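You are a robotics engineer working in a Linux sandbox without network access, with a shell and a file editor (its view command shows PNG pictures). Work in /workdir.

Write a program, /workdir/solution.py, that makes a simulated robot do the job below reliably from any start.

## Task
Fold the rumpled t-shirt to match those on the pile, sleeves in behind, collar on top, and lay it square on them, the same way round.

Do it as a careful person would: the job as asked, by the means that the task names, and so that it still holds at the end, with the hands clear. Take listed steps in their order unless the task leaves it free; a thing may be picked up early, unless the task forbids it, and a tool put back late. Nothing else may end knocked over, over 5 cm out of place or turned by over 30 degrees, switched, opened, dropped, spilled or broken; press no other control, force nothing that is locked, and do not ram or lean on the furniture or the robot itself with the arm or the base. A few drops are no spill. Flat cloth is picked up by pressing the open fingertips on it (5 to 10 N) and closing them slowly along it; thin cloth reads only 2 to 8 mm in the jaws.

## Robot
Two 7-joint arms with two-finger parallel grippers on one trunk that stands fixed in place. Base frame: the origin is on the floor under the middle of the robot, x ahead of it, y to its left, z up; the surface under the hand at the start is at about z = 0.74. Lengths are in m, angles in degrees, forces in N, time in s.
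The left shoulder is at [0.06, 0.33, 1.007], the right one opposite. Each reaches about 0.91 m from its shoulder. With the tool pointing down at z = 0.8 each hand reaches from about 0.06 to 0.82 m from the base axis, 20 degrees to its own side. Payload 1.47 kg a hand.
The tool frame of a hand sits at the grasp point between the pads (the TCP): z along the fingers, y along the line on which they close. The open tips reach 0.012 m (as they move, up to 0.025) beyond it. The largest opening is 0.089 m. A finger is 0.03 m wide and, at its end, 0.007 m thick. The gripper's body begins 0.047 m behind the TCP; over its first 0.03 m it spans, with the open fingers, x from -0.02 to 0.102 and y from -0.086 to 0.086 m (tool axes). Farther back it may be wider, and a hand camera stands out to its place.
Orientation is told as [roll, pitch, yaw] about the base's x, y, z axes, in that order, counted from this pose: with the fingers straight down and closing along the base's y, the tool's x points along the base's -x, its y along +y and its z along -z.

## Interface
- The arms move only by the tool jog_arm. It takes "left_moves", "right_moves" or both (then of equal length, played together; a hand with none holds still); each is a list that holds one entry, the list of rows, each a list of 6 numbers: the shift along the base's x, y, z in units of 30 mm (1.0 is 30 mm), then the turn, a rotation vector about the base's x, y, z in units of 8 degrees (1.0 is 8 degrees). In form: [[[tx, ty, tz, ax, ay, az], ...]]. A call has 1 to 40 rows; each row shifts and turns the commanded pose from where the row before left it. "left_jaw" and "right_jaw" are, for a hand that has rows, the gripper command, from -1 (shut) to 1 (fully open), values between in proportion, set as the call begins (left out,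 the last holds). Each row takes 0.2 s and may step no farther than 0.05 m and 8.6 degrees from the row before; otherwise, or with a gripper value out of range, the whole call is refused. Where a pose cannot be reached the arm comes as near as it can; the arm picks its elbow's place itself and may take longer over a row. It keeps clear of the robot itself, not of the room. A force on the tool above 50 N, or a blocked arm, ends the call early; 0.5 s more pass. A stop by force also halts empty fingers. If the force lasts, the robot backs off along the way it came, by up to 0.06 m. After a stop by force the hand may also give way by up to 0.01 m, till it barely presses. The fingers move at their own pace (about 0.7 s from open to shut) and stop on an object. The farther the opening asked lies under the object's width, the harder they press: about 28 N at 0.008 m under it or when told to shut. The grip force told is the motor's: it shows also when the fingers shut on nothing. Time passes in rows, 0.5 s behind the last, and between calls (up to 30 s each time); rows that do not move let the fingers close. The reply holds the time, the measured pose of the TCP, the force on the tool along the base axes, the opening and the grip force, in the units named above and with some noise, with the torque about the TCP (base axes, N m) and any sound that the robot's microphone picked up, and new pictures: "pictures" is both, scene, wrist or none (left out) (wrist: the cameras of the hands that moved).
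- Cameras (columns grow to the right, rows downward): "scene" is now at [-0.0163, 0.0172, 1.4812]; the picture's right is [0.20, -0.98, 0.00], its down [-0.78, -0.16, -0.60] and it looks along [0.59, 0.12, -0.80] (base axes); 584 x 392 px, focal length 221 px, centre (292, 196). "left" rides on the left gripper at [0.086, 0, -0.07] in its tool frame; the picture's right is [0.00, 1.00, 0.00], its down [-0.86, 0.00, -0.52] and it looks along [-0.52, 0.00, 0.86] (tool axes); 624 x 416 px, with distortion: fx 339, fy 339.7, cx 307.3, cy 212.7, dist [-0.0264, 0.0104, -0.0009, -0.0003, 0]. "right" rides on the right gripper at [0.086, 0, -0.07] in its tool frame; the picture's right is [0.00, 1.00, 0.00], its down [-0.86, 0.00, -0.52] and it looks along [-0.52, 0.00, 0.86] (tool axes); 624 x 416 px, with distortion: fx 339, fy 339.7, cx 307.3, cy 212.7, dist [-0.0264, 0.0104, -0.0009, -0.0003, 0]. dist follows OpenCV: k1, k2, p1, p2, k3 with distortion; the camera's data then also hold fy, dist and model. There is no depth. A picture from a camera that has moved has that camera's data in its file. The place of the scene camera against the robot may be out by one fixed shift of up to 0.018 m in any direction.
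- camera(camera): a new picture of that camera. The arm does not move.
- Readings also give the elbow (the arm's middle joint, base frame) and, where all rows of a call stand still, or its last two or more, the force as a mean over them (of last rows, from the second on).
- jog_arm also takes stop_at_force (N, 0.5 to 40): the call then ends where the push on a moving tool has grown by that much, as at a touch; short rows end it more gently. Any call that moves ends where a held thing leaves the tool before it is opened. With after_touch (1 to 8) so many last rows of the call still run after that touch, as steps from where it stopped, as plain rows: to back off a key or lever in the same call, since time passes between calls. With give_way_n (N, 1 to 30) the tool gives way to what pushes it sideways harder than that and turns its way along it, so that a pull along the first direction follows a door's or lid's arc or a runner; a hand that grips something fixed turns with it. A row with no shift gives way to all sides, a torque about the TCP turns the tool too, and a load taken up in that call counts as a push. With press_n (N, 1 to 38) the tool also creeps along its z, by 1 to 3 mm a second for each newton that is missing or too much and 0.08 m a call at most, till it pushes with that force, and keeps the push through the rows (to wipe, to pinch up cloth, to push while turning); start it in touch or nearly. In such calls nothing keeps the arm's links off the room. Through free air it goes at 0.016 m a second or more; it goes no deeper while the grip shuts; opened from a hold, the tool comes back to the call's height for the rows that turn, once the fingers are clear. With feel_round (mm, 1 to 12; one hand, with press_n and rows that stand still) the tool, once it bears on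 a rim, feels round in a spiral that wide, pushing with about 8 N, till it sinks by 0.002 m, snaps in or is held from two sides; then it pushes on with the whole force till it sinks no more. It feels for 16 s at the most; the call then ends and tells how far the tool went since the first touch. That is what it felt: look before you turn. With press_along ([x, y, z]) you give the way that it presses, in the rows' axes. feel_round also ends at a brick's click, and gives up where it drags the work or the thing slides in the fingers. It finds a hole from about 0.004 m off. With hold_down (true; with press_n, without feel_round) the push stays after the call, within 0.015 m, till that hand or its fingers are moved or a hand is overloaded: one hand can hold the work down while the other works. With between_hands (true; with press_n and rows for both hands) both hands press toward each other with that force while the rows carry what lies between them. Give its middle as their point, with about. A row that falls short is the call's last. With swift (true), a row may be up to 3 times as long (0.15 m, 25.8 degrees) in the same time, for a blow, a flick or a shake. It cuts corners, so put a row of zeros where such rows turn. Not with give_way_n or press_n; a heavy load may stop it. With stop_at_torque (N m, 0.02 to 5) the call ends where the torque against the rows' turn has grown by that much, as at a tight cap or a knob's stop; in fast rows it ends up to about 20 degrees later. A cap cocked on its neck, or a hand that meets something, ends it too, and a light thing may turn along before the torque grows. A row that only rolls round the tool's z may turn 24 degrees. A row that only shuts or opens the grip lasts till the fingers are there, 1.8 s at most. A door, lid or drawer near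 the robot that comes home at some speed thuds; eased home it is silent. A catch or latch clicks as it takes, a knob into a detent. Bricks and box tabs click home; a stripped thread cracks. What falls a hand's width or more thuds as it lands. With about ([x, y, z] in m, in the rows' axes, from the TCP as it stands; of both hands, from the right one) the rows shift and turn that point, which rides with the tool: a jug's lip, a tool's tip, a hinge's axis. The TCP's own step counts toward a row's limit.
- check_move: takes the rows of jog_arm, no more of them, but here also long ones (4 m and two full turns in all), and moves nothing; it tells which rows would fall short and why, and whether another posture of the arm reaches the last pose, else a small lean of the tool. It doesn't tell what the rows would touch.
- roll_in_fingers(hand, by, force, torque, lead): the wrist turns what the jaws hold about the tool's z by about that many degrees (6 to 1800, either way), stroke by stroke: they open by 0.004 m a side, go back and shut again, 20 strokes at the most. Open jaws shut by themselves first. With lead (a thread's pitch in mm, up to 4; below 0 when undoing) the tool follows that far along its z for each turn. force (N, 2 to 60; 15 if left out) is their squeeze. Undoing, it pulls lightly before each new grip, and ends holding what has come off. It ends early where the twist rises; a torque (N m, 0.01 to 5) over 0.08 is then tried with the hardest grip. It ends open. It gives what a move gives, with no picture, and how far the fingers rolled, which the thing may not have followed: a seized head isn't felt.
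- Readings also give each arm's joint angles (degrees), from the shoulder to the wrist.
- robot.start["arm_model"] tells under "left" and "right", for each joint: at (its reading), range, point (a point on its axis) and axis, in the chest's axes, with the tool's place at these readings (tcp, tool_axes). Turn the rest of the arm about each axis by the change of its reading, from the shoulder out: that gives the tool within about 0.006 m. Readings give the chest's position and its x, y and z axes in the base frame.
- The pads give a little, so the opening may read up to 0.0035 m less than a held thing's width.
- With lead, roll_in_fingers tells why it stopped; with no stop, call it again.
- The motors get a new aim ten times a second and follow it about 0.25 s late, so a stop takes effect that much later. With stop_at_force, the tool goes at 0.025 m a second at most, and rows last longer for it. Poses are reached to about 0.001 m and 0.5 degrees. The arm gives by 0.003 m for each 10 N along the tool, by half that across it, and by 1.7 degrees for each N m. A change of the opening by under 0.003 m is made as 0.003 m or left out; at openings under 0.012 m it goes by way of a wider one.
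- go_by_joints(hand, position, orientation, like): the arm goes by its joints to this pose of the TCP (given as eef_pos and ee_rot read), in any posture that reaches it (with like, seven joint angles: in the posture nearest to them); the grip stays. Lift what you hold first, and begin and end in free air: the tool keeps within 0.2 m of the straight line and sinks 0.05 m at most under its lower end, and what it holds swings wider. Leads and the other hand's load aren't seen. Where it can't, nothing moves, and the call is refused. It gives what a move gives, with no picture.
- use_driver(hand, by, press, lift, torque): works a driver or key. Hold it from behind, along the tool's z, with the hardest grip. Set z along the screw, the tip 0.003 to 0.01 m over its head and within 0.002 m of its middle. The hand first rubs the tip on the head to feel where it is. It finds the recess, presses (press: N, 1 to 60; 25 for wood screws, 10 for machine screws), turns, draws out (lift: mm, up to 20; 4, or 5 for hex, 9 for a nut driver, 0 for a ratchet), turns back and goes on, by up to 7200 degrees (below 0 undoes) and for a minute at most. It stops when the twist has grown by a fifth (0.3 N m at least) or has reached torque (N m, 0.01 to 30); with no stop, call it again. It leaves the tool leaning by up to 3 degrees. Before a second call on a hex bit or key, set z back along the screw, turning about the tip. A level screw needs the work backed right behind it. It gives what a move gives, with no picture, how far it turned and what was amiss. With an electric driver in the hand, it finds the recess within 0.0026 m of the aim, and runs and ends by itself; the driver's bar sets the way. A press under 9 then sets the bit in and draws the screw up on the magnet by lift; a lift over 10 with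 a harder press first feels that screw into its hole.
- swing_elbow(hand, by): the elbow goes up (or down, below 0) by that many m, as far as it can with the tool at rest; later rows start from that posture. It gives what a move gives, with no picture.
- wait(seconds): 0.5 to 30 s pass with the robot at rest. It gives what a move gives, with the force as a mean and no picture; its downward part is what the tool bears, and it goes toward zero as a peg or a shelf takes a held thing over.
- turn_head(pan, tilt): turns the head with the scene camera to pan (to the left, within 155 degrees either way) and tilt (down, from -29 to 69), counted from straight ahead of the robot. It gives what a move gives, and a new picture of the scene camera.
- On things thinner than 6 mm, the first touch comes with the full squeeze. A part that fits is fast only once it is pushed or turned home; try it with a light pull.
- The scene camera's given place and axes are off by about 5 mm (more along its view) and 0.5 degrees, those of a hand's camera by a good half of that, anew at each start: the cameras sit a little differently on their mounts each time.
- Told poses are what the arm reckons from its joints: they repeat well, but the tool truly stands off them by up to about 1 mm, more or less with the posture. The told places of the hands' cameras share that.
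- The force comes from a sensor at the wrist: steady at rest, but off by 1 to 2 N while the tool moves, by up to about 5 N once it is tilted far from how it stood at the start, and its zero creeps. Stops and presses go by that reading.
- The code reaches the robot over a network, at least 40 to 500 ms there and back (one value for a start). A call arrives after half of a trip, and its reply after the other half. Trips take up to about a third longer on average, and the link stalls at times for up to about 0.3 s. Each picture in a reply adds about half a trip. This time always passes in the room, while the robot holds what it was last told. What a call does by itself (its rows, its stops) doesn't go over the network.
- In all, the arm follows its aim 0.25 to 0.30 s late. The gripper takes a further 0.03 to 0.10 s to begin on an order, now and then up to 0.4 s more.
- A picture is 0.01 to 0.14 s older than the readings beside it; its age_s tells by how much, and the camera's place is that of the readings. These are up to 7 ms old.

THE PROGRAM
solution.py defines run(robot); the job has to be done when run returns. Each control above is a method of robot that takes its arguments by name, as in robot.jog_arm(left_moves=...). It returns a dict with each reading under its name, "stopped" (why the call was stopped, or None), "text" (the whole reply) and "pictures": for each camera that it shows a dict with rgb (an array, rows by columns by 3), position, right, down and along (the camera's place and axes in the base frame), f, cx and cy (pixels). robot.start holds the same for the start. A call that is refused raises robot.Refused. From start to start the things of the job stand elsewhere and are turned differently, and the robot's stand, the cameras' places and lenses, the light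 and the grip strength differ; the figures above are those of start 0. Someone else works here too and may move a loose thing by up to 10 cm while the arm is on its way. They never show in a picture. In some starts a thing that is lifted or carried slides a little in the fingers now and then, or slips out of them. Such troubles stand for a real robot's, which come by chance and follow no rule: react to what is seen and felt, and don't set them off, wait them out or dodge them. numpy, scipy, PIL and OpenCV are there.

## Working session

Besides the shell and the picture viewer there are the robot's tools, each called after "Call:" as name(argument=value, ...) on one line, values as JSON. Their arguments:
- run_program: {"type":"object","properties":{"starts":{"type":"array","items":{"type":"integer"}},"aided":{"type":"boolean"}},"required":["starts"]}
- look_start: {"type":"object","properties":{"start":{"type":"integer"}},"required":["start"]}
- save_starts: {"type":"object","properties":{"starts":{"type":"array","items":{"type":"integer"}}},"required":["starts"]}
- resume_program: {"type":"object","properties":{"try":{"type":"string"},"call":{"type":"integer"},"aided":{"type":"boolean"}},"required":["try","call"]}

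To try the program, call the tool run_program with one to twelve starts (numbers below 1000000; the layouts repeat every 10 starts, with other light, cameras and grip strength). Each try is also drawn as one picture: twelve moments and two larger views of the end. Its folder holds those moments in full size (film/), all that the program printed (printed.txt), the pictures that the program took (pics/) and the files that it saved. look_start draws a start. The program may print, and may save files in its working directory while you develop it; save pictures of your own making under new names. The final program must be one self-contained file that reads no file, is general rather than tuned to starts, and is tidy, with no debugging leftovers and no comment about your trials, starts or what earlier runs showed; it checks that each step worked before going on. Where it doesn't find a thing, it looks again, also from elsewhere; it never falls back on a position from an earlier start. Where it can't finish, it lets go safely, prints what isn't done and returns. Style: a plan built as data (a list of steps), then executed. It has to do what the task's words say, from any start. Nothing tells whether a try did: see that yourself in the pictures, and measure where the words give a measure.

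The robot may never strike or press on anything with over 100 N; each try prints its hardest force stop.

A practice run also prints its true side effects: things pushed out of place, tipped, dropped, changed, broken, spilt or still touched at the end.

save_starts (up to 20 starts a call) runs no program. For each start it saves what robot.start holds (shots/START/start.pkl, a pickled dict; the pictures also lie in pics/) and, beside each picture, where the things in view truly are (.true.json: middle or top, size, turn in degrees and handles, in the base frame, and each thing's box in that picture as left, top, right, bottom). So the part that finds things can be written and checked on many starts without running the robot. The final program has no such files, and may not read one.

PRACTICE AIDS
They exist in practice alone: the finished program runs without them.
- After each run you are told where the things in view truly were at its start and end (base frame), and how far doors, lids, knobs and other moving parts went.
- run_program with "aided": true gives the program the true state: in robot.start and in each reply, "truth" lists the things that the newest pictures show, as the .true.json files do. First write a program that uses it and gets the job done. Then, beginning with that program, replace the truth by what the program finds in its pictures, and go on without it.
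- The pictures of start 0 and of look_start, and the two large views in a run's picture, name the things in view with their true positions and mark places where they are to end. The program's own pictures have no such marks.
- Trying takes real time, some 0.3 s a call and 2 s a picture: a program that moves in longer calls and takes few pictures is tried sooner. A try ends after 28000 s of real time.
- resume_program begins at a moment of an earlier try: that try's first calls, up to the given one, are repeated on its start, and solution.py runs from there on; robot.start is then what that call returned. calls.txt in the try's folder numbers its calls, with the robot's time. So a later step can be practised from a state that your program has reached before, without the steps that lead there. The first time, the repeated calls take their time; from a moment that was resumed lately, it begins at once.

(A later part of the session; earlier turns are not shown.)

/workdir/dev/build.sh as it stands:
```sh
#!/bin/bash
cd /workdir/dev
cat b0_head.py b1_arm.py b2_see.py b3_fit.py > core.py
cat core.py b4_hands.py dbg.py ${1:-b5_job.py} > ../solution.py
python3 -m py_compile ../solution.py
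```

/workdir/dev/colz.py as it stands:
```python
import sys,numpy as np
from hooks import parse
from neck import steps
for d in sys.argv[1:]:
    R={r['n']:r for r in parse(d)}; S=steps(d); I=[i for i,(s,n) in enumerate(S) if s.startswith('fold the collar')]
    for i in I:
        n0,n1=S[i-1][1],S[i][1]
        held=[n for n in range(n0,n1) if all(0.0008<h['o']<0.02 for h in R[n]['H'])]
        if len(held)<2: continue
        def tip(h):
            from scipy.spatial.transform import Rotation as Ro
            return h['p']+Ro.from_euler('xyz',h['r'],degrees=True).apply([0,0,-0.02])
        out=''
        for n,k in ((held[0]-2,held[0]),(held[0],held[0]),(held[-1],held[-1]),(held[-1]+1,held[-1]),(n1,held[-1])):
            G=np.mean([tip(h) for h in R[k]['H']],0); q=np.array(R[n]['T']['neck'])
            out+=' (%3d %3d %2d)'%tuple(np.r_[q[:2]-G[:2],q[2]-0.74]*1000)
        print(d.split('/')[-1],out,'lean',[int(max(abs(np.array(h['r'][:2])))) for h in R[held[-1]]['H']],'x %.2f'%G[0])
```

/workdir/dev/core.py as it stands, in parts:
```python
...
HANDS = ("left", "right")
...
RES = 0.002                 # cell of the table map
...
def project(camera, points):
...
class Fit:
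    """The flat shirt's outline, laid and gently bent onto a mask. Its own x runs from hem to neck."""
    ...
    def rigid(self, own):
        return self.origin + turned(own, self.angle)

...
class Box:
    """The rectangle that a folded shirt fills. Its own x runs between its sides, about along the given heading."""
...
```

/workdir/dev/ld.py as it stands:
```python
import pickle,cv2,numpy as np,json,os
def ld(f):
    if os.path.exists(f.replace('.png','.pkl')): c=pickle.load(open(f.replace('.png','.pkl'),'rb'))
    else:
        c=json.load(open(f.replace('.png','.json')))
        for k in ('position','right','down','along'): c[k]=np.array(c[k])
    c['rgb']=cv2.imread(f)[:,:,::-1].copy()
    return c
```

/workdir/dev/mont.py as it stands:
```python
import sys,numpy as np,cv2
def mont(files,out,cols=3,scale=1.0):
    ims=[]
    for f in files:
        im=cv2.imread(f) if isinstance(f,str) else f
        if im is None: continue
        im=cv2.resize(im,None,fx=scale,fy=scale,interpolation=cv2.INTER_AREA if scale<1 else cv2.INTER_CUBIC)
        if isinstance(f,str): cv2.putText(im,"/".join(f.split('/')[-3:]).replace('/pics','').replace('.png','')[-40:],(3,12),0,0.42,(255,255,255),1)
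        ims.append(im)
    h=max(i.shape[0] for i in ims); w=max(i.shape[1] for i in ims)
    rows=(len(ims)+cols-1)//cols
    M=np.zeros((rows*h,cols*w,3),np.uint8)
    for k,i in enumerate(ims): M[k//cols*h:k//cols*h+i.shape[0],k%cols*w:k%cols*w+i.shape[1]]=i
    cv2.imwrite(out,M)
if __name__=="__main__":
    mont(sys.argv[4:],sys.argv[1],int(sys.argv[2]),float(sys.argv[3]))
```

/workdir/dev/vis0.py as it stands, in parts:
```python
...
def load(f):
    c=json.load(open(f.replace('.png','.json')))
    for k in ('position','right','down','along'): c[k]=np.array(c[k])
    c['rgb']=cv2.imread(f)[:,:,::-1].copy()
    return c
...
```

```bash
cd /workdir/runs && ls && for r in 034_start2*; do echo $r; grep -A2 "^slide" $r/log.txt | grep risk | cut -c1-120; done; ls 034_start21 | head -50
```

```text
002_start1
003_start0
004_start0
004_start2
004_start3
004_start4
005_start0
005_start1
005_start15
005_start19
005_start2
005_start3
005_start4
005_start5
005_start6
005_start7
005_start8
005_start9
006_start0
006_start1
006_start12
006_start13
006_start2
006_start3
006_start4
006_start5
006_start6
006_start7
006_start8
006_start9
007_start0
007_start1
007_start2
007_start3
007_start4
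007_start5
007_start6
007_start7
007_start8
007_start9
008_start0
008_start1
008_start11
008_start15
008_start2
008_start3
008_start4
008_start5
008_start6
008_start7
008_start8
008_start9
009_start0
009_start1
009_start11
009_start15
009_start2
009_start3
009_start4
009_start5
009_start6
009_start7
009_start8
009_start9
010_start0
010_start1
010_start11
010_start15
010_start2
010_start3
010_start4
010_start5
010_start6
010_start7
010_start8
010_start9
011_start0
011_start1
011_start10
011_start11
011_start2
011_start3
011_start4
011_start5
011_start6
011_start7
011_start8
011_start9
012_start5
013_start5
014_start5
015_start5
016_start5
017_start5
018_start5
019_start5
020_start5
021_start5
022_start5
023_start5
024_start0
024_start1
024_start10
024_start11
024_start2
024_start3
024_start4
024_start5
024_start6
024_start7
024_start8
024_start9
025_start1
026_start1
027_start1
028_start1
029_start1
030_start1
031_start1
032_start1
033_start1
034_start20
034_start21
034_start22
034_start23
034_start24
034_start25
034_start26
034_start27
034_start28
034_start29
035_start5
034_start20
risk 1.31 {'left': (0, [-51.0, 14.0, 38.0, 96.0, -9.0, 73.0, -97.0])}
risk 0.0 {'left': (0, [17.0, -9.0, -0.0, 120.0, -0.0, 69.0, -73.0])}
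risk 0.0 {'left': (180, [17.0, 3.0, -15.0, 106.0, 1.0, 71.0, 76.0])}
risk 0.0 {'left': (180, [19.0, 4.0, -17.0, 106.0, 1.0, 71.0, 78.0])}
risk 0.0 {'left': (180, [21.0, 4.0, -17.0, 106.0, 1.0, 71.0, 78.0])}
risk 0.0 {'left': (180, [19.0, 2.0, -15.0, 108.0, 0.0, 70.0, 75.0])}
risk 0.0 {'left': (180, [19.0, -1.0, -15.0, 111.0, -0.0, 70.0, 73.0])}
risk 0.0 {'left': (180, [22.0, -4.0, -19.0, 114.0, -1.0, 70.0, 70.0])}
risk 0.0 {'left': (180, [1.0, -7.0, -0.0, 117.0, -0.0, 69.0, 63.0])}
risk 0.0 {'left': (180, [-1.0, -8.0, -0.0, 119.0, -0.0, 69.0, 61.0])}
034_start21
risk 0.9 {'left': (0, [-25.0, 31.0, 0.0, 68.0, -0.0, 81.0, -111.0])}
risk 0.0 {'left': (0, [4.0, -9.0, -0.0, 119.0, -0.0, 69.0, -92.0])}
034_start22
risk 1.39 {'left': (0, [-21.0, -9.0, -0.0, 120.0, 0.0, 69.0, -107.0])}
risk 0.0 {'left': (0, [19.0, -15.0, -0.0, 125.0, -0.0, 70.0, -81.0])}
034_start23
risk 0.9 {'left': (0, [-8.0, -12.0, -0.0, 122.0, -0.0, 69.0, -94.0])}
risk 0.0 {'left': (0, [30.0, -4.0, -0.0, 114.0, -0.0, 70.0, -47.0])}
risk 3.11 {'left': (180, [-42.0, -26.0, 46.0, 126.0, 19.0, 73.0, 56.0])}
risk 3.03 {'left': (180, [-42.0, -26.0, 47.0, 126.0, 19.0, 73.0, 56.0])}
risk 4.05 {'left': (180, [-42.0, -26.0, 46.0, 127.0, 19.0, 73.0, 48.0])}
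risk 4.06 {'left': (180, [-42.0, -26.0, 46.0, 127.0, 19.0, 73.0, 47.0])}
risk 4.08 {'left': (180, [-42.0, -26.0, 46.0, 127.0, 19.0, 73.0, 47.0])}
risk 4.02 {'left': (180, [-42.0, -26.0, 46.0, 127.0, 19.0, 73.0, 48.0])}
risk 4.05 {'left': (180, [-42.0, -26.0, 46.0, 127.0, 19.0, 73.0, 48.0])}
risk 4.01 {'left': (180, [-42.0, -26.0, 46.0, 127.0, 19.0, 73.0, 48.0])}
034_start24
risk 1.24 {'left': (0, [-50.0, 12.0, 37.0, 98.0, -7.0, 73.0, -98.0])}
risk 0.0 {'left': (0, [17.0, -7.0, 0.0, 118.0, 0.0, 69.0, -79.0])}
034_start25
risk 1.19 {'left': (0, [-14.0, -2.0, 12.0, 112.0, 1.0, 70.0, -88.0])}
risk 0.0 {'left': (0, [33.0, -3.0, 0.0, 113.0, 0.0, 70.0, -55.0])}
034_start26
risk 1.44 {'left': (0, [-56.0, 22.0, 36.0, 86.0, -13.0, 77.0, -104.0])}
risk 0.0 {'left': (0, [4.0, -17.0, 0.0, 127.0, 0.0, 70.0, -97.0])}
risk 0.0 {'left': (180, [23.0, 5.0, -20.0, 105.0, 2.0, 71.0, 76.0])}
risk 0.0 {'left': (180, [21.0, 2.0, -18.0, 108.0, 1.0, 70.0, 67.0])}
034_start27
risk 1.89 {'left': (0, [-61.0, 11.0, 35.0, 99.0, -7.0, 72.0, -109.0])}
risk 0.0 {'left': (0, [5.0, -18.0, -0.0, 128.0, -0.0, 70.0, -83.0])}
risk 0.0 {'left': (0, [4.0, -11.0, -0.0, 121.0, -0.0, 69.0, -81.0])}
034_start28
risk 1.66 {'left': (0, [-60.0, 10.0, 35.0, 99.0, -6.0, 72.0, -110.0])}
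risk 0.0 {'left': (0, [5.0, -18.0, 0.0, 128.0, 0.0, 70.0, -92.0])}
risk 0.0 {'left': (180, [41.0, -16.0, -32.0, 124.0, -9.0, 70.0, 85.0])}
034_start29
risk 1.02 {'left': (0, [-1.0, -19.0, 0.0, 129.0, -0.0, 70.0, -87.0])}
risk 0.0 {'left': (0, [31.0, 3.0, -0.0, 107.0, -0.0, 71.0, -42.0])}
risk 4.77 {'left': (180, [-41.0, -26.0, 48.0, 126.0, 19.0, 73.0, 47.0])}
risk 4.85 {'left': (180, [-41.0, -26.0, 48.0, 126.0, 19.0, 73.0, 47.0])}
risk 0.0 {'left': (0, [21.0, -13.0, 0.0, 124.0, -0.0, 69.0, -33.0])}
risk 2.53 {'left': (0, [-1.0, -19.0, 0.0, 129.0, -0.0, 70.0, -126.0])}
risk 9.13 {'left': (0, [-31.0, -21.0, 26.0, 129.0, 9.0, 71.0, -62.0])}
risk 9.05 {'left': (0, [-31.0, -21.0, 26.0, 129.0, 9.0, 71.0, -62.0])}
risk 9.11 {'left': (0, [-31.0, -21.0, 26.0, 129.0, 9.0, 71.0, -62.0])}
risk 9.16 {'left': (0, [-31.0, -21.0, 26.0, 129.0, 9.0, 71.0, -62.0])}
c003_left.pkl
c003_left.png
c003_right.pkl
c003_right.png
c005_left.pkl
c005_left.png
c008_left.pkl
c008_left.png
c008_right.pkl
c008_right.png
c022_left.pkl
c022_left.png
c022_right.pkl
c022_right.png
c036_left.pkl
c036_left.png
c036_right.pkl
c036_right.png
c052_left.pkl
c052_left.png
c052_right.pkl
c052_right.png
c064_left.pkl
c064_left.png
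c064_right.pkl
c064_right.png
c076_left.pkl
c076_left.png
c076_right.pkl
c076_right.png
c088_left.pkl
c088_left.png
c088_right.pkl
c088_right.png
c090_left.pkl
c090_left.png
c098_left.pkl
c098_left.png
c098_right.pkl
c098_right.png
c099_left.pkl
c099_left.png
c099_right.pkl
c099_right.png
c111_left.pkl
c111_left.png
c111_right.pkl
c111_right.png
c119_left.pkl
c119_left.png
```

```bash
cd /workdir/dev && python3 - <<'E'
import cv2,numpy as np
ims=[cv2.imread('../runs/034_start%d/c%03d_%s.png'%(s,n,h)) for s,n in ((21,36),(21,111)) for h in ('left','right')]
cv2.imwrite('/tmp/m.png',np.vstack([np.hstack(ims[:2]),np.hstack(ims[2:])]))
E
ls ../runs/035_start5 ../runs/033_start1 | head -60
```

```text
../runs/033_start1:
c003_left.pkl
c003_left.png
c003_right.pkl
c003_right.png
c012_left.pkl
c012_left.png
c012_right.pkl
c012_right.png
c024_left.pkl
c024_left.png
c024_right.pkl
c024_right.png
c033_left.pkl
c033_left.png
calls.txt
film
film.png
log.txt
pics
printed.txt
solution.py

../runs/035_start5:
c004_left.pkl
c004_left.png
c004_right.pkl
c004_right.png
c006_left.pkl
c006_left.png
c009_left.pkl
c009_left.png
c009_right.pkl
c009_right.png
c067_left.pkl
c067_left.png
calls.txt
film
film.png
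log.txt
pics
printed.txt
solution.py
```

View /tmp/m.png

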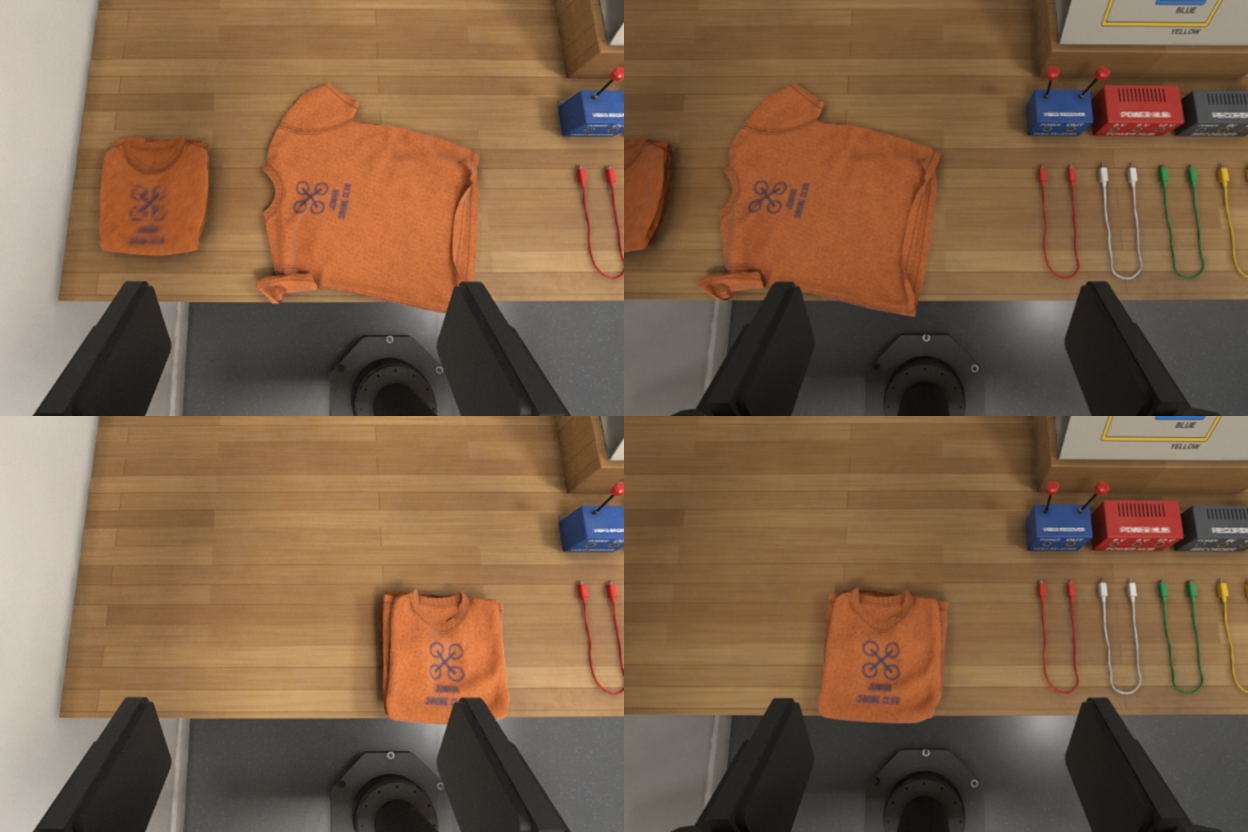

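```bash
cd /workdir/dev && ./build.sh && time python3 neck2.py; python3 story.py ../runs/034_start*
```

```text
024_start0   neck rigid  -1 bent   2 local -11 hem   0 | shoulder -126  74 hemend -116  90 | strip off   8 packet off  29 back -36 size 234 223
024_start1   neck rigid  12 bent  15 local  10 hem  -1 | shoulder -104  84 hemend -102  95 | strip off  21 packet off  30 back  -7 size 230 207
024_start11  neck rigid  -9 bent  -9 local   0 hem   0 | shoulder -103 104 hemend -105 105 | strip off  -3 packet off   0 back -50 size 224 219
024_start3   neck rigid  18 bent  17 local   6 hem  -9 | shoulder  -42 176 hemend  -99 121 | strip off  36 packet off  35 back -25 size 213 227
024_start5   neck rigid -10 bent -10 local   1 hem  -1 | shoulder  -93  98 hemend -108 109 | strip off -14 packet off   7 back -14 size 224 228
024_start9   neck rigid -28 bent -27 local   1 hem  -2 | shoulder -122  79 hemend -125 100 | strip off  -8 packet off  15 back -22 size 234 230
034_start20  neck rigid  -2 bent   0 local   1 hem  -2 | shoulder -110  99 hemend -109 106 | strip off   2 packet off  -4 back  -9 size 236 219
034_start21  neck rigid  -9 bent  -4 local  -7 hem  -8 | shoulder  -95 102 hemend -106 111 | strip off -12 packet off -23 back -20 size 238 222
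034_start22  neck rigid -13 bent  -5 local  -1 hem  -8 | shoulder -106  80 hemend -106 100 | strip off -10 packet off  -1 back -18 size 225 210
034_start23  neck rigid  -1 bent   0 local   6 hem   2 | shoulder -104 106 hemend -106 111 | strip off  -4 packet off  -4 back -61 size 225 227
034_start24  neck rigid   4 bent   1 local  -1 hem  -4 | shoulder -117  88 hemend -114  89 | strip off  19 packet off  40 back -64 size 207 220
034_start25  neck rigid  11 bent   9 local   9 hem  13 | shoulder -121  96 hemend -112  91 | strip off  16 packet off  19 back -14 size 229 230
034_start26  neck rigid   1 bent   6 local   3 hem   3 | shoulder -102  99 hemend -110  95 | strip off   2 packet off -23 back -19 size 239 216
034_start27  neck rigid   1 bent   4 local  -2 hem   0 | shoulder  -95 108 hemend  -97 120 | strip off  -8 packet off  11 back -27 size 232 222
034_start28  neck rigid  -8 bent  -6 local   0 hem   0 | shoulder  -97  96 hemend -106 102 | strip off  -7 packet off   1 back  -5 size 235 209
034_start29  neck rigid -12 bent -12 local   0 hem   0 | shoulder -102 111 hemend -123 105 | strip off -17 packet off -38 back -24 size 223 228
[  -3.    -1.2    1.    -1.3 -102.8  100.6 -109.5  103.6    1.2    6.
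  -26.4  228.5  221.6] [11.3 10.9  5.5  5.2 18.5 22.4  7.4  9.5 14.7 21.7 17.7  8.5  7.2]
20: a128 o20 h143 |OPEN@8 a88 o49 h194 |OPEN@22 a82 o81 h351 |LAY@36 a181 o92 h348 b1 c9 t223/217 j45 d-6 |L@53 a180 o93 j8 d9 |R@65 a180 o95 j2 d5 |COL@77 |FETCH@89 |STACK@100 |BACK@112 |BACK@120 TROUBLE a move ended early (stopped in row 2 (le !l:the held thing left the tool;  |BACK@127 TROUBLE a move ended early (stopped in row 2 (le AFRESH slide pile back |OFF@134 |BACK@144 TROUBLE a move ended early (stopped in row 2 (le !l:the held thing left the tool;  |BACK@151 TROUBLE a move ended early (stopped in row 2 (le !l:the held thing left the tool;  |BACK@158 TROUBLE a move ended early (stopped in row 2 (le |BACK@165 TROUBLE a move ended early (stopped in row 2 (le |BACK@172 TROUBLE a move ended early (stopped in row 2 (le !l:the held thing left the tool;  |BACK@179 TROUBLE a move ended early (stopped in row 2 (le END slide pile back
21: a297 o20 h84 |OPEN@8 a73 o51 h177 |OPEN@22 a79 o85 h330 |LAY@36 a180 o90 h352 b1 c13 t208/214 j45 d-9 |L@52 a180 o91 j3 d15 |R@64 a180 o92 j3 d12 |COL@76 |FETCH@88 |STACK@99 |BACK@111 END None
22: a272 o20 h84 |OPEN@9 a76 o48 h178 |OPEN@24 a79 o77 h344 |LAY@39 a183 o94 h340 b8 c16 t215/254 j44 d-12 |L@56 a184 o93 j4 d13 |R@68 a181 o87 j-3 d16 |COL@81 |FETCH@93 |STACK@107 |BACK@120 END None
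23: a128 o20 h136 |OPEN@9 a299 o48 h87 |OPEN@24 a84 o77 h309 |LAY@39 a182 o91 h327 b29 c75 t226/239 |LAY@56 a179 o93 h332 b15 c28 t223/205 j49 d-6 |L@73 a179 o94 j2 d7 |R@86 a178 o96 j1 d3 |COL@98 |FETCH@110 |STACK@121 |BACK@134 |BACK@142 !l:the arm was blocked (forearm o TROUBLE a move ended early (stopped in row 1 (le !l:the arm was blocked (forearm o |BACK@149 !l:the arm was blocked (forearm o TROUBLE a move ended early (stopped in row 1 (le !l:the arm was blocked (forearm o AFRESH slide pile back |OFF@156 |BACK@166 !l:the arm was blocked (forearm o TROUBLE a move ended early (stopped in row 5 (le !l:the arm was blocked (forearm o |BACK@172 !l:the arm was blocked (forearm o TROUBLE a move ended early (stopped in row 5 (le !l:the arm was blocked (forearm o |BACK@178 !l:the arm was blocked (forearm o TROUBLE a move ended early (stopped in row 5 (le !l:the arm was blocked (forearm o |BACK@184 !l:the arm was blocked (forearm o TROUBLE a move ended early (stopped in row 5 (le !l:the arm was blocked (forearm o |BACK@190 !l:the arm was blocked (forearm o TROUBLE a move ended early (stopped in row 5 (le !l:the arm was blocked (forearm o |BACK@196 !l:the arm was blocked (forearm o TROUBLE a move ended early (stopped in row 5 (le !l:the arm was blocked; the comma END slide pile back
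24: a296 o19 h74 |OPEN@8 a75 o47 h179 |OPEN@22 a81 o85 h327 |LAY@36 a180 o90 h342 b22 c19 t225/219 j49 d0 |L@53 a180 o92 j7 d10 |R@65 a181 o93 j-2 d8 |COL@77 |FETCH@89 |STACK@100 |BACK@112 END None
25: a264 o19 h81 |OPEN@9 a160 o46 h264 |OPEN@24 a81 o79 h347 |LAY@39 a178 o90 h352 b21 c15 t237/223 j62 d-6 |L@56 a185 o51 j-33 d84 h100 AFRESH fold left side in |OPEN@72 a76 o59 h198 |OPEN@87 a170 o76 h335 |LAY@102 TROUBLE arms have no clear way for that a170 o76 h337 |LAY@105 TROUBLE arms have no clear way for that a0 o76 h344 AFRESH lay it face down |OPEN@111 a179 o56 h241 |OPEN@126 a285 o82 h278 |LAY@141 a181 o87 h316 b38 c79 t216/202 |LAY@158 a179 o90 h330 b16 c25 t216/204 j39 d-1 |L@175 a178 o92 j6 d8 |R@188 a179 o95 j2 d9 |COL@200 |FETCH@212 |STACK@223 |BACK@236 END None
26: a265 o20 h162 |OPEN@8 a73 o50 h174 |OPEN@23 a80 o81 h334 |LAY@38 a180 o93 h332 b4 c6 t200/226 j48 d-13 |L@55 a182 o93 j8 d7 |R@67 a181 o93 j-2 d8 |COL@80 |FETCH@92 |STACK@106 |BACK@119 !l:the force on the tool passed i TROUBLE a move ended early (stopped in row 16 (l !l:the held thing left the tool;  |BACK@128 TROUBLE a move ended early (stopped in row 2 (le |BACK@135 AFRESH leave it neat on pile |OFF@143 MISSED ['left'] TROUBLE a pinch caught no cloth |OFF@157 MISSED ['left'] TROUBLE a pinch caught no cloth |OFF@171 MISSED ['left'] TROUBLE a pinch caught no cloth END leave it neat on pile
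27: a272 o19 h81 |OPEN@10 a74 o47 h177 |OPEN@25 a83 o77 h301 |LAY@40 a182 o87 h311 b42 c79 t209/207 |LAY@57 a180 o91 h316 b16 c43 t217/218 AFRESH lay it face down |OPEN@75 a40 o50 h280 |OPEN@90 a76 o81 h300 b91 c25 t236/217 |LAY@105 a175 o82 h342 b44 c7 t175/206 j32 d-15 |L@122 a171 o84 j21 d23 h272 AFRESH fold left side in |OPEN@135 a270 o56 h194 |OPEN@150 a1 o89 h326 |LAY@165 a179 o91 h342 b16 c9 t219/225 j43 d-8 |L@182 a179 o89 j-1 d13 |R@194 a179 o93 j5 d8 |COL@207 |FETCH@219 |STACK@233 |BACK@246 !l:the force on the tool passed i TROUBLE a move ended early (stopped in row 13 (l |BACK@255 END None
28: a304 o19 h89 |OPEN@10 a73 o47 h174 |OPEN@25 a81 o88 h342 |LAY@40 a181 o90 h326 b16 c9 t213/211 j39 d-5 |L@57 a181 o91 j0 d14 |R@69 a180 o91 j-5 d11 |COL@82 MISSED ['left'] |FETCH@99 |STACK@113 |BACK@126 !l:the force on the tool passed i TROUBLE a move ended early (stopped in row 15 (l !l:the held thing left the tool;  |BACK@135 END None
29: a159 o20 h194 |OPEN@9 a76 o48 h186 |OPEN@24 a79 o90 h335 |LAY@39 a180 o93 h326 b9 c26 t212/220 j45 d-7 |L@56 a181 o91 j12 d10 |R@69 a182 o95 j7 d3 |COL@81 |FETCH@93 |STACK@104 |BACK@117 |BACK@125 !l:the arm was blocked (forearm o TROUBLE a move ended early (stopped in row 4 (le |BACK@129 !l:the arm was blocked (forearm o TROUBLE a move ended early (stopped in row 5 (le AFRESH slide pile back |OFF@135 MISSED ['left'] |BACK@150 |BACK@158 TROUBLE a move ended early (stopped in row 2 (le !l:the held thing left the tool;  |BACK@165 TROUBLE arms have no clear way for that |BACK@166 TROUBLE arms have no clear way for that |BACK@167 TROUBLE arms have no clear way for that |BACK@168 TROUBLE arms have no clear way for that END slide pile back
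real	0m4.079s
user	0m4.116s
sys	0m0.095s
```

```bash
cd /workdir/dev && cat > neck3.py <<'E'
import pickle
from core import *
D=pickle.load(open('/tmp/masks.pkl','rb'))
un=lambda m:np.unpackbits(m)[:500*750].reshape(500,750)>0
def neck(fit,lo,hi,dip=0.473,pen=0.0):
    own=fit.own(fit.edge)
    u=np.arange(lo,hi,RES); line=np.interp(np.abs(u),[0,0.03,0.057,0.16],[dip,dip+0.002,0.484,0.432])
    def misfit(shift):
        gap=np.array([own[np.abs(own[:,1]-y)<RES,0].max(initial=0) for y in u+shift])-line
        return np.mean(np.abs(gap-np.polyval(np.polyfit(u,gap,1),u)))+pen*abs(shift)
    return min(np.arange(-0.036,0.037,RES),key=misfit)
F={}
for k,seq in D.items():
    ms=[un(s[0]) for s in seq]; ts=[s[1] for s in seq]
    f0=Fit(ms[0],180); f1=Fit(ms[1],f0.angle,1,-0.107); f2=Fit(ms[2],f1.angle,0.107,-0.107)
    F[k]=[(f,f.own(np.array(t['neck'][:2]))[1]) for f,t in zip((f0,f1,f2),ts)]
print('rigid',[np.round(np.std([v[i][1] for v in F.values()])*1000,1) for i in range(3)])
for r0,r1 in ((0.13,0.085),(0.11,0.08),(0.09,0.09),(0.075,0.075)):
  for dip in (0.473,0.465):
    E=np.array([[t-neck(f,*lim,dip) for (f,t),lim in zip(v,((-r0,r0),(-r1,r0),(-r1,r1)))] for v in F.values()])*1000
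    print(r0,r1,dip,E.mean(0).round(1),E.std(0).round(1),np.abs(E).max(0).round())
print(E.round().T)
E
python3 neck3.py
```

```text
rigid [np.float64(11.3), np.float64(14.4), np.float64(12.5)]
0.13 0.085 0.473 [-1.  -2.6 -1.6] [ 5.4 10.3 11.8] [16. 35. 36.]
0.13 0.085 0.465 [-1.5 -2.5 -2.5] [ 9.4 10.9 11.6] [28. 37. 36.]
0.11 0.08 0.473 [-0.3 -3.4 -1.3] [ 7.3  9.  10.6] [17. 33. 32.]
0.11 0.08 0.465 [-1.2 -2.  -2.5] [ 9.   9.9 11. ] [26. 35. 32.]
0.09 0.09 0.473 [-0.2 -5.3 -1.6] [ 5.7 12.2 13. ] [13. 43. 40.]
0.09 0.09 0.465 [ 0.2 -4.9 -1.6] [ 4.6 11.6 13.1] [ 9. 43. 40.]
0.075 0.075 0.473 [ 0.3 -1.4 -1.5] [4.2 7.7 9.1] [11. 25. 26.]
0.075 0.075 0.465 [ 0.3 -1.9 -2.5] [ 4.   7.5 10.5] [ 9. 27. 30.]
[[ -4.   2.  -8.   3.   1.   2.  -0.  -3.   1.   4.  -5.   9.   1.  -3.
    4.  -1.]
 [ -4.   2.  -5.  -0.   4.   1.   0.  -5.  -5.   2.  -5.   9.   4.  -0.
   -1. -27.]
 [ -4.   5.  -3.  -2.   5.   2.   1.  -3. -30.   2.  -0.  13.   3.  -0.
    0. -26.]]
```

```bash
cd /workdir/dev && cat > neck4.py <<'E'
exec(open('neck3.py').read().split("print('rigid'")[0])
from ld import ld
from mont import mont
ims=[]
for k in ['034_start29','034_start23','034_start25','034_start26','034_start21','034_start24']:
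    for i,(m,t,n) in enumerate(D[k]):
        cam=ld('../runs/%s/c%03d_left.png'%(k,n)); c=np.array(t['neck'][:2]); px=300; z=0.746 if i<3 else 0.758
        c=c+[0.05 if i<3 else -0.08,0]
        g=np.linspace(0.15,-0.15,px); P=np.dstack([c[0]+g[:,None]+0*g,c[1]+g[None]+0*g[:,None],np.full((px,px),z)])
        u,v=project(cam,P); im=cv2.remap(cam['rgb'][:,:,::-1].copy(),u,v,cv2.INTER_CUBIC); im=np.clip((im*(200/np.percentile(im[...,2],90))-20)*1.2,0,255).astype(np.uint8)
        f=lambda p:(int((0.15-(p[1]-c[1]))/0.3*px),int((0.15-(p[0]-c[0]))/0.3*px))
        cv2.circle(im,f(t['neck']),2,(255,255,255),-1)
        if i<3:
            ft=F[k][i][0]; s=neck(ft,-0.075,0.075); cv2.drawMarker(im,f(ft.rigid([0.473,s])),(0,255,0),0,9)
            for p in ft.edge[::3]: cv2.circle(im,f(p),0,(255,255,0),-1)
        cv2.putText(im,k[-2:]+' c%d'%n,(3,14),0,0.5,(255,255,255),1); ims.append(im)
mont([ims[4*j+i] for i in range(4) for j in range(5)],'/tmp/m.png',5)
E
python3 neck4.py
```

```text
(no output)
```

View /tmp/m.png

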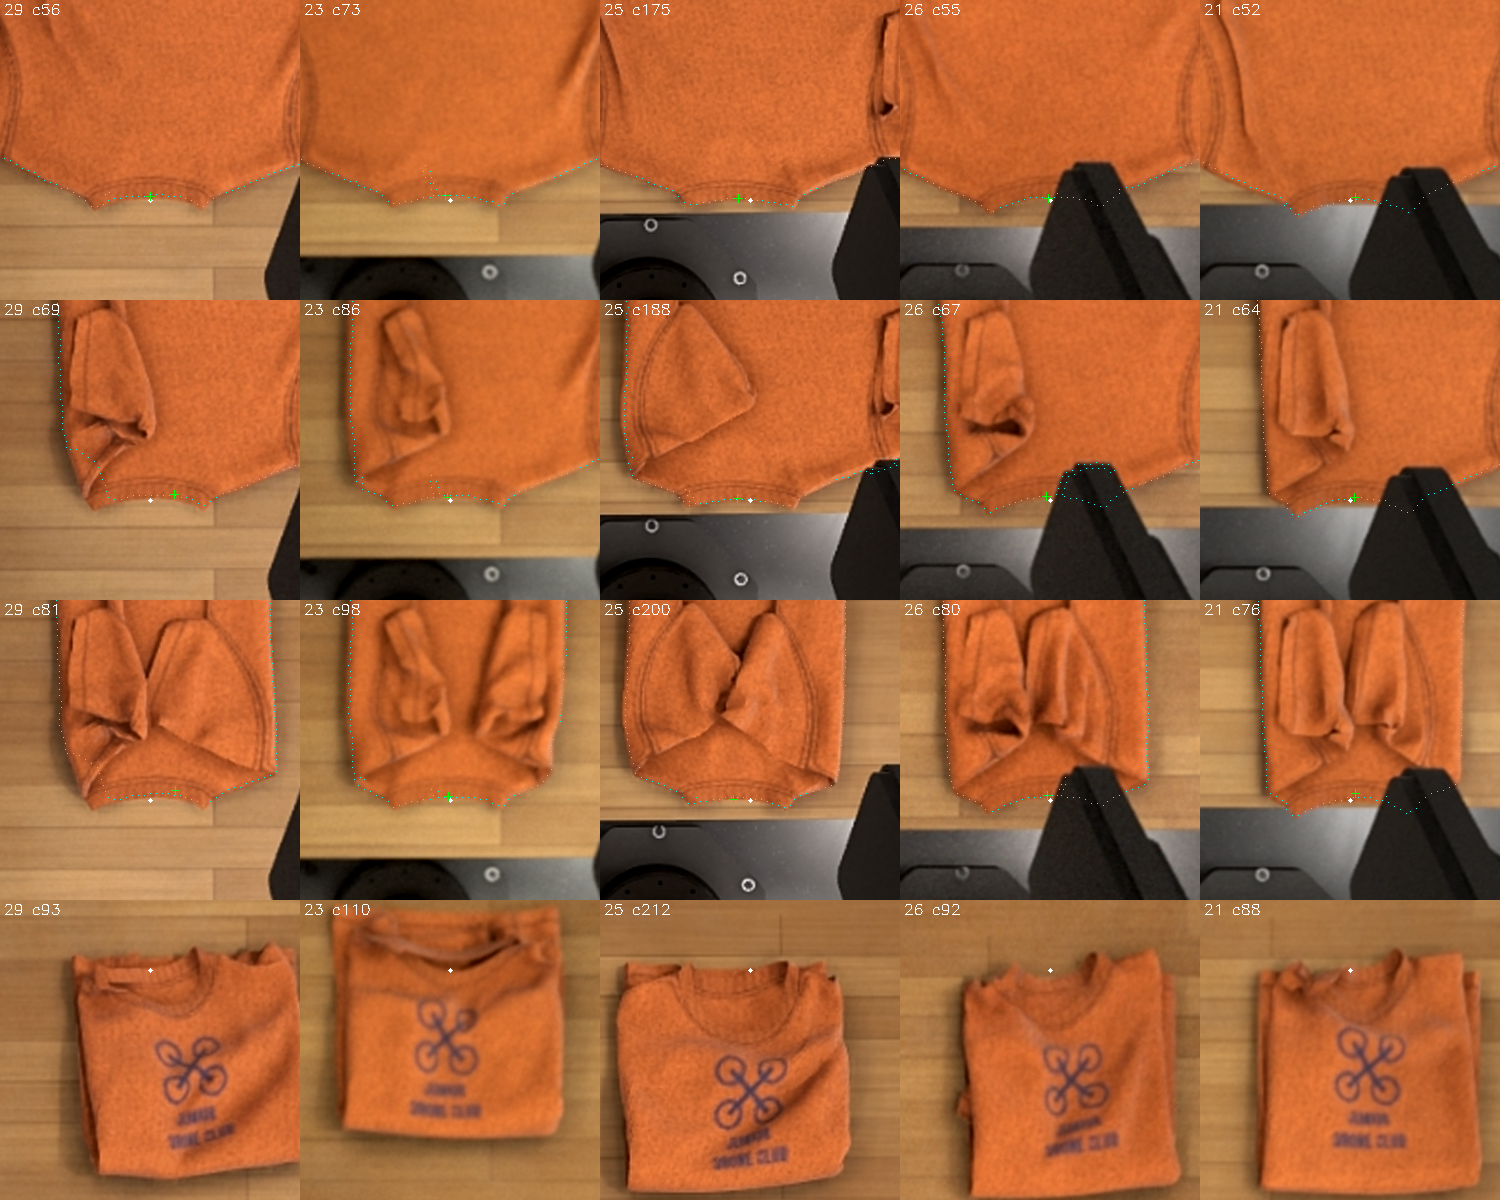

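```bash
cd /workdir/dev && python3 colz.py ../runs/024_start{0,1,11,5,9} ../runs/034_start2*; grep -h "^packet" ../runs/034_start2*/log.txt | uniq | head -60
```

```text
024_start1  (-19 -23  2) (-18 -25  5) (-12 -22 17) ( 31 -20  8) ( 31 -20  8) lean [26, 38] x 0.85
024_start11  (-29   3  0) (-31   4  5) (-18   2 28) ( -5   7 18) ( -5   7 18) lean [20, 35] x 0.83
024_start5  (-26  11  2) (-23  12 13) (-12  14 31) ( 30   2  7) ( 30   1  7) lean [11, 5] x 0.75
024_start9  (-33   4  2) (-34   3  6) (-22  -2 29) ( 26  -6  6) ( 26  -6  6) lean [5, 0] x 0.71
034_start20  (-24  -4  2) (-27  -7  9) (-21  -8 23) ( 37   5  6) ( 37   5  6) lean [20, 20] x 0.81
034_start21  (-23  13  2) (-25  15  7) (-15  14 27) ( 34  19 20) ( 34  19 21) lean [29, 47] x 0.86
034_start22  (-30   8  2) (-32   9  8) (-17   4 26) ( 24   3  7) ( 24   3  7) lean [11, 11] x 0.76
034_start23  (-30   2  2) (-32   3  2) (-20   5 27) (-18   4 28) (-19   4 28) lean [5, 5] x 0.74
034_start24  (-29 -21  2) (-33 -24  3) (-27 -27 22) (-23 -43 24) (-23 -43 24) lean [20, 20] x 0.81
034_start25  (-32 -15  2) (-34 -15  9) (-21 -11 29) ( 32 -16 11) ( 32 -16 11) lean [11, 5] x 0.76
034_start26  (-30   0  2) (-31  -1  4) (-26  -1 24) ( 27  17  8) ( 27  17  7) lean [19, 38] x 0.83
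034_start27  (-23   5  2) (-26   5  2) ( -9  -3 32) ( 17  -9  6) ( 17  -9  6) lean [5, 14] x 0.76
034_start28  (-30   7  2) (-30   8  8) (-23   6 23) ( 43   3  2) ( 43   3  2) lean [5, 17] x 0.76
034_start29  (-33  21  2) (-31  25  3) (-13  25 29) ( 11  37 17) ( 11  37 17) lean [11, 11] x 0.77
packet [ 0.608 -0.002] [0.477 0.216] angle 0.5 flare 1.2 jut 0.013 print 0.0000 None creases 102
packet [ 0.743 -0.004] [0.236 0.22 ] angle 2.5 flare -0.4 jut 0.015 print 0.0041 [-0.025 -0.006] creases 15
packet [ 0.743 -0.004] [0.236 0.22 ] angle 2.4 flare -0.3 jut 0.015 print 0.0043 [-0.024 -0.007] creases 15
packet [0.648 0.06 ] [0.485 0.217] angle 0.3 flare 2.0 jut 0.018 print 0.0000 None creases 120
packet [0.795 0.06 ] [0.239 0.222] angle -1.2 flare 1.3 jut 0.008 print 0.0042 [-0.015  0.005] creases 17
packet [0.796 0.06 ] [0.241 0.224] angle -1.1 flare 1.4 jut 0.007 print 0.0047 [-0.013  0.005] creases 18
packet [ 0.567 -0.009] [0.467 0.202] angle 0.9 flare 1.7 jut 0.017 print 0.0000 None creases 88
packet [ 0.693 -0.008] [0.225 0.21 ] angle 2.7 flare 1.5 jut 0.008 print 0.0039 [-0.027  0.006] creases 12
packet [ 0.693 -0.008] [0.225 0.21 ] angle 2.3 flare 1.2 jut 0.008 print 0.0041 [-0.027  0.006] creases 12
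packet [0.549 0.002] [0.473 0.218] angle -1.0 flare 0.5 jut 0.011 print 0.0000 None creases 121
packet [ 0.674 -0.001] [0.226 0.228] angle -1.2 flare 0.3 jut 0.005 print 0.0038 [-0.042  0.009] creases 30
packet [ 0.674 -0.   ] [0.225 0.229] angle -1.2 flare 0.3 jut 0.006 print 0.0040 [-0.041  0.009] creases 30
packet [0.614 0.007] [0.461 0.207] angle 0.4 flare 0.7 jut 0.012 print 0.0000 None creases 112
packet [0.746 0.006] [0.208 0.22 ] angle 2.1 flare -0.2 jut 0.003 print 0.0031 [-0.016 -0.025] creases 23
packet [0.745 0.007] [0.207 0.22 ] angle 2.4 flare -0.1 jut 0.003 print 0.0033 [-0.015 -0.025] creases 22
packet [ 0.557 -0.026] [0.47  0.217] angle -0.3 flare -1.4 jut 0.010 print 0.0000 None creases 131
packet [ 0.687 -0.029] [0.23  0.231] angle 3.0 flare -0.5 jut 0.006 print 0.0049 [-0.034 -0.011] creases 16
packet [ 0.693 -0.03 ] [0.22  0.229] angle 4.0 flare 0.4 jut 0.008 print 0.0049 [-0.039 -0.011] creases 16
packet [0.623 0.079] [0.478 0.205] angle 1.4 flare 0.7 jut 0.012 print 0.0000 None creases 107
packet [0.758 0.079] [0.239 0.216] angle 0.8 flare 1.2 jut 0.010 print 0.0037 [-0.021 -0.   ] creases 13
packet [0.758 0.08 ] [0.239 0.216] angle 0.7 flare 0.4 jut 0.010 print 0.0042 [-0.019 -0.   ] creases 12
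packet [0.559 0.063] [0.47  0.215] angle -1.2 flare 1.4 jut 0.017 print 0.0000 None creases 111
packet [0.686 0.057] [0.232 0.223] angle 2.9 flare -0.5 jut 0.007 print 0.0039 [-0.034  0.007] creases 21
packet [0.686 0.057] [0.232 0.223] angle 2.9 flare -0.2 jut 0.007 print 0.0042 [-0.034  0.007] creases 21
packet [0.562 0.064] [0.476 0.207] angle 1.2 flare 1.6 jut 0.014 print 0.0000 None creases 110
packet [0.692 0.068] [0.236 0.21 ] angle 3.4 flare 1.5 jut 0.011 print 0.0026 [-0.02   0.001] creases 20
packet [0.694 0.068] [0.235 0.208] angle 3.4 flare 1.7 jut 0.009 print 0.0029 [-0.022 -0.001] creases 21
packet [ 0.569 -0.036] [0.473 0.226] angle 2.7 flare 1.7 jut 0.014 print 0.0000 None creases 114
packet [ 0.693 -0.031] [0.224 0.229] angle 2.8 flare 0.8 jut 0.005 print 0.0035 [-0.027  0.003] creases 35
packet [ 0.693 -0.032] [0.224 0.229] angle 2.8 flare 0.7 jut 0.005 print 0.0039 [-0.026  0.004] creases 35
```

```bash
cd /workdir/dev && cat > flap.py <<'E'
import pickle
from core import *
from ld import ld
from mont import mont
D=pickle.load(open('/tmp/masks.pkl','rb'))
un=lambda m:np.unpackbits(m)[:500*750].reshape(500,750)>0
ims=[]
for k,seq in D.items():
    m,t,n=seq[3]; m=un(m); b=Box(m,0); px=240
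    for h in HANDS:
        cam=ld('../runs/%s/c%03d_%s.png'%(k,n,h)); c=b.middle; z=0.758
        g=np.linspace(0.14,-0.14,px); P=np.dstack([c[0]+g[:,None]+0*g,c[1]+g[None]+0*g[:,None],np.full((px,px),z)])
        u,v=project(cam,P); im=cv2.remap(cam['rgb'][:,:,::-1].copy(),u,v,cv2.INTER_CUBIC); im=np.clip((im*(200/np.percentile(im[...,2],90))-20)*1.2,0,255).astype(np.uint8)
        cv2.putText(im,k[1:3]+'/'+k.split('start')[-1],(3,14),0,0.5,(255,255,255),1)
        if h=='right': ims.append(im)
mont(ims,'/tmp/m.png',6)
E
python3 flap.py
```

```text
(no output)
```

View /tmp/m.png

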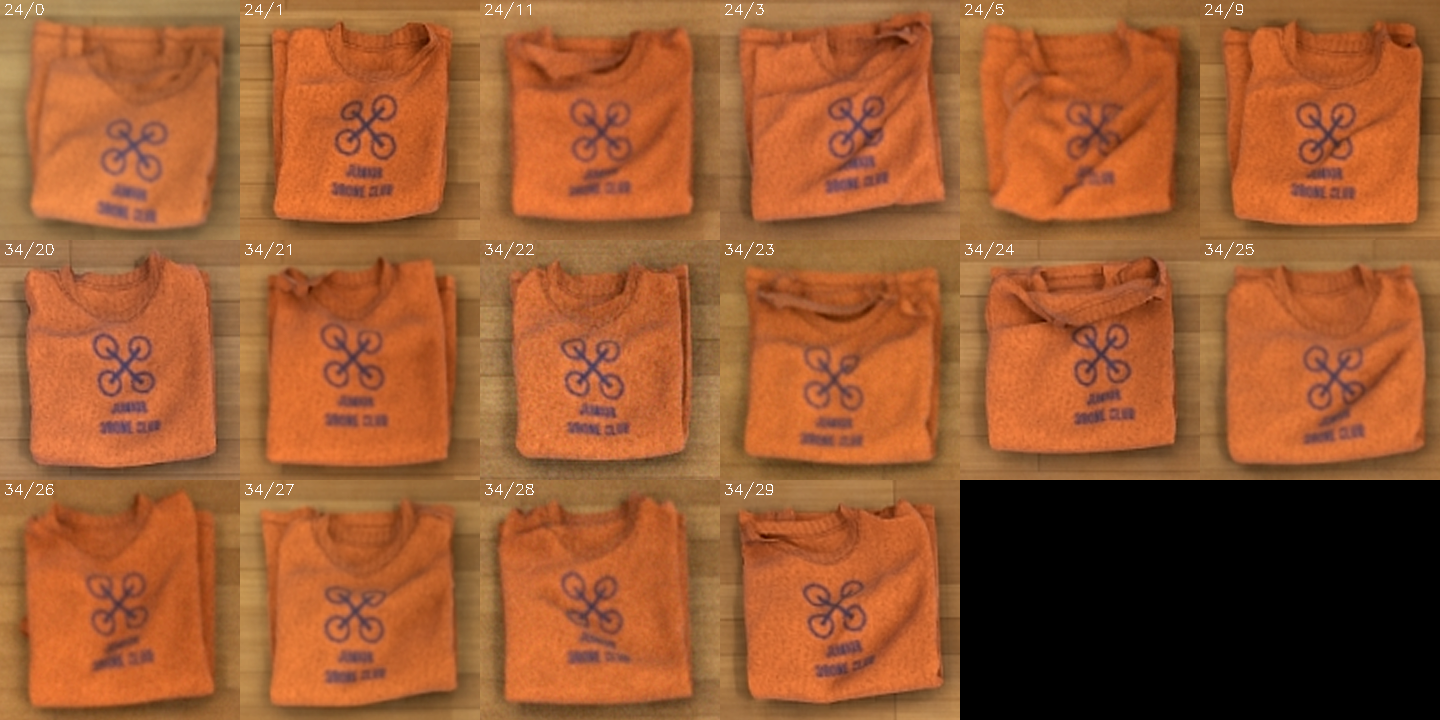

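```bash
cd /workdir/runs && awk '/^STEP take the shirt/{c++} c==1' 034_start26/log.txt | grep -v truth | cut -c1-150 | head -24; echo; awk '/^STEP take the shirt/{c++} c==1' 034_start29/log.txt | grep -v truth | cut -c1-150 | head -18; echo; cat 034_start2*/log.txt | awk '/^STEP/{s=$0} /^risk/{r=$2; next} /^[0-9]/{if(r!="" && r>1.5) print s, r; r=""}' | sort | uniq -c
```

```text
STEP take the shirt off the pile
risk 0.0 {'left': (180, [-25.0, 26.0, -0.0, 76.0, 0.0, 79.0, -25.0])}
144 go_by_joints t 354.5 real 1.2 stop None |l [0.6055, 0.5843, 1.0101] [0.0, 0.1, -179.9] F[0.1, -0.2, -0.5] o0.0884 g0.0 E[0.2189, 0.403, 1.248] J[-
145 jog_arm t 355.8 real 0.8 stop None |l [0.6055, 0.6384, 0.8842] [0.1, 0.0, 179.9] F[-0.1, 0.2, -1.1] o0.0447 g0.0 E[0.2449, 0.4311, 1.217] J[-28.2,
146 jog_arm t 356.8 real 0.5 stop None |l [0.6051, 0.64, 0.8328] [0.0, 0.1, 179.9] F[-0.1, 0.0, 0.2] o0.0447 g0.0 E[0.2549, 0.4369, 1.2039] J[-28.3, 3
147 jog_arm t 358.1 real 2.3 stop None |l [0.6048, 0.6402, 0.8232] [0.0, 0.0, 179.9] F[-0.3, -0.2, 0.0] o0.0447 g0.1 E[0.2581, 0.4382, 1.2018] J[-28.3
148 jog_arm t 364.1 real 31.1 stop None |l [0.6057, 0.6409, 0.8121] [-0.1, 0.1, 179.9] F[-2.6, -1.2, 6.1] o0.0 g0.0 E[0.261, 0.44, 1.1969] J[-28.3, 40
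MISSED ['left']
149 jog_arm t 366.2 real 12.0 stop None |l [0.6056, 0.6411, 0.8137] [0.0, 0.0, 179.9] F[0.0, 0.7, 2.3] o0.0195 g0.0 E[0.2611, 0.4401, 1.198] J[-28.3, 
150 jog_arm t 367.9 real 5.4 stop None |l [0.6046, 0.6388, 0.849] [0.0, 0.0, 179.9] F[-0.4, 0.0, -0.1] o0.0199 g0.0 E[0.2511, 0.4339, 1.2101] J[-28.2,
151 jog_arm t 369.1 real 0.8 stop None |l [0.6057, 0.6318, 0.8328] [0.0, 0.1, 179.9] F[-0.4, -0.1, 0.2] o0.0567 g0.1 E[0.254, 0.433, 1.2069] J[-27.6, 
152 jog_arm t 370.3 real 2.3 stop None |l [0.6049, 0.6313, 0.8231] [0.0, 0.0, 179.9] F[-0.4, -0.1, 0.1] o0.0567 g0.0 E[0.2569, 0.435, 1.205] J[-27.6, 
153 jog_arm t 372.2 real 8.0 stop None |l [0.6051, 0.6317, 0.8127] [0.0, 0.0, -179.6] F[-0.9, -0.3, 3.2] o0.0 g22.7 E[0.2588, 0.436, 1.2009] J[-27.6, 
TROUBLE a pinch caught no cloth
154 jog_arm t 374.3 real 10.6 stop None |l [0.6042, 0.6312, 0.8708] [0.0, 0.0, -179.6] F[-0.4, -0.2, 0.0] o0.0349 g0.0 E[0.2451, 0.428, 1.2181] J[-27.
155 jog_arm t 375.4 real 0.7 stop None |l [0.6053, 0.5843, 1.0113] [-0.1, 0.2, -179.6] F[-0.7, -0.3, 0.6] o0.0349 g0.1 E[0.2179, 0.402, 1.2489] J[-24.
risk 0.0 {'left': (0, [-9.0, -26.0, -23.0, 126.0, 1.0, 49.0, -33.0])}
156 go_by_joints t 377.3 real 0.9 stop None |l [0.4547, 0.5785, 1.1191] [-6.6, 29.8, 178.3] F[-0.1, -0.1, 0.1] o0.0349 g0.0 E[-0.025, 0.3369, 1.292] J
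157 jog_arm t 379.3 real 1.6 stop None |l [0.4557, 0.5789, 1.1211] [-6.6, 29.9, 178.4] F[-0.3, 0.0, -0.2] o0.0888 g0.0 E[-0.025, 0.3369, 1.292] J[-9.2
area 0.0549 print 0.0041
pile [0.555 0.64 ] [0.237 0.248] angle 0.3 flare 5.2 jut 0.008 print 0.0041 [-0.031  0.006] creases 28

STEP take the shirt off the pile
risk 0.0 {'left': (180, [29.0, -21.0, -26.0, 129.0, -9.0, 71.0, 8.0])}
136 go_by_joints t 330.4 real 1.3 stop None |l [0.4397, 0.3303, 1.0099] [0.1, 0.1, 179.7] F[0.6, -0.5, -0.1] o0.0888 g0.0 E[0.017, 0.3759, 1.2978] J[2
   text ['hardest press of base, trunk or arm so far: 31 N']
137 jog_arm t 331.9 real 0.8 stop None |l [0.3623, 0.3315, 0.8846] [0.0, -0.2, -179.7] F[0.5, -0.8, 0.2] o0.0447 g0.2 E[-0.024, 0.3869, 1.287] J[22.5,
   text ['hardest press of base, trunk or arm so far: 31 N']
138 jog_arm t 333.0 real 1.7 stop None |l [0.3625, 0.3317, 0.8323] [0.0, 0.0, -179.8] F[0.4, -0.5, 0.5] o0.0447 g0.0 E[0.0149, 0.3729, 1.2978] J[22.9,
   text ['hardest press of base, trunk or arm so far: 31 N']
139 jog_arm t 334.3 real 4.9 stop None |l [0.3628, 0.3318, 0.8259] [0.1, 0.1, -179.8] F[0.4, -0.7, 0.6] o0.0447 g0.0 E[0.021, 0.371, 1.2991] J[23.0, -
   text ['hardest press of base, trunk or arm so far: 31 N']
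140 jog_arm t 336.0 real 9.3 stop None |l [0.3625, 0.3318, 0.8191] [0.1, 0.0, -179.8] F[0.2, -0.9, 0.5] o0.0 g19.1 E[0.027, 0.3689, 1.3001] J[23.1, -1
   text ['hardest press of base, trunk or arm so far: 31 N']
MISSED ['left']
141 jog_arm t 337.3 real 8.3 stop None |l [0.3626, 0.3318, 0.8193] [0.0, 0.1, -179.8] F[0.1, -0.7, 0.6] o0.0199 g0.0 E[0.027, 0.3689, 1.3001] J[23.1, 
   text ['hardest press of base, trunk or arm so far: 31 N']
142 jog_arm t 338.1 real 5.6 stop None |l [0.3631, 0.3318, 0.8551] [0.0, 0.2, 179.7] F[0.6, -1.0, 0.6] o0.0199 g0.0 E[-0.005, 0.3791, 1.293] J[22.1, -
   text ['hardest press of base, trunk or arm so far: 31 N']
143 jog_arm t 339.5 real 2.5 stop None |l [0.3692, 0.3353, 0.8316] [0.0, -0.1, -179.8] F[0.4, -0.5, 0.4] o0.0567 g0.0 E[0.0231, 0.37, 1.3] J[22.6, -18

      1 STEP lay it face down 14.42
      1 STEP lay it face down 14.65
      1 STEP slide the pile back 2.53
      1 STEP slide the pile back 3.03
      1 STEP slide the pile back 3.11
      1 STEP slide the pile back 4.01
      1 STEP slide the pile back 4.02
      2 STEP slide the pile back 4.05
      1 STEP slide the pile back 4.06
      1 STEP slide the pile back 4.08
      1 STEP slide the pile back 4.77
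      1 STEP slide the pile back 4.85
      1 STEP slide the pile up to it 1.66
      1 STEP slide the pile up to it 1.89
```

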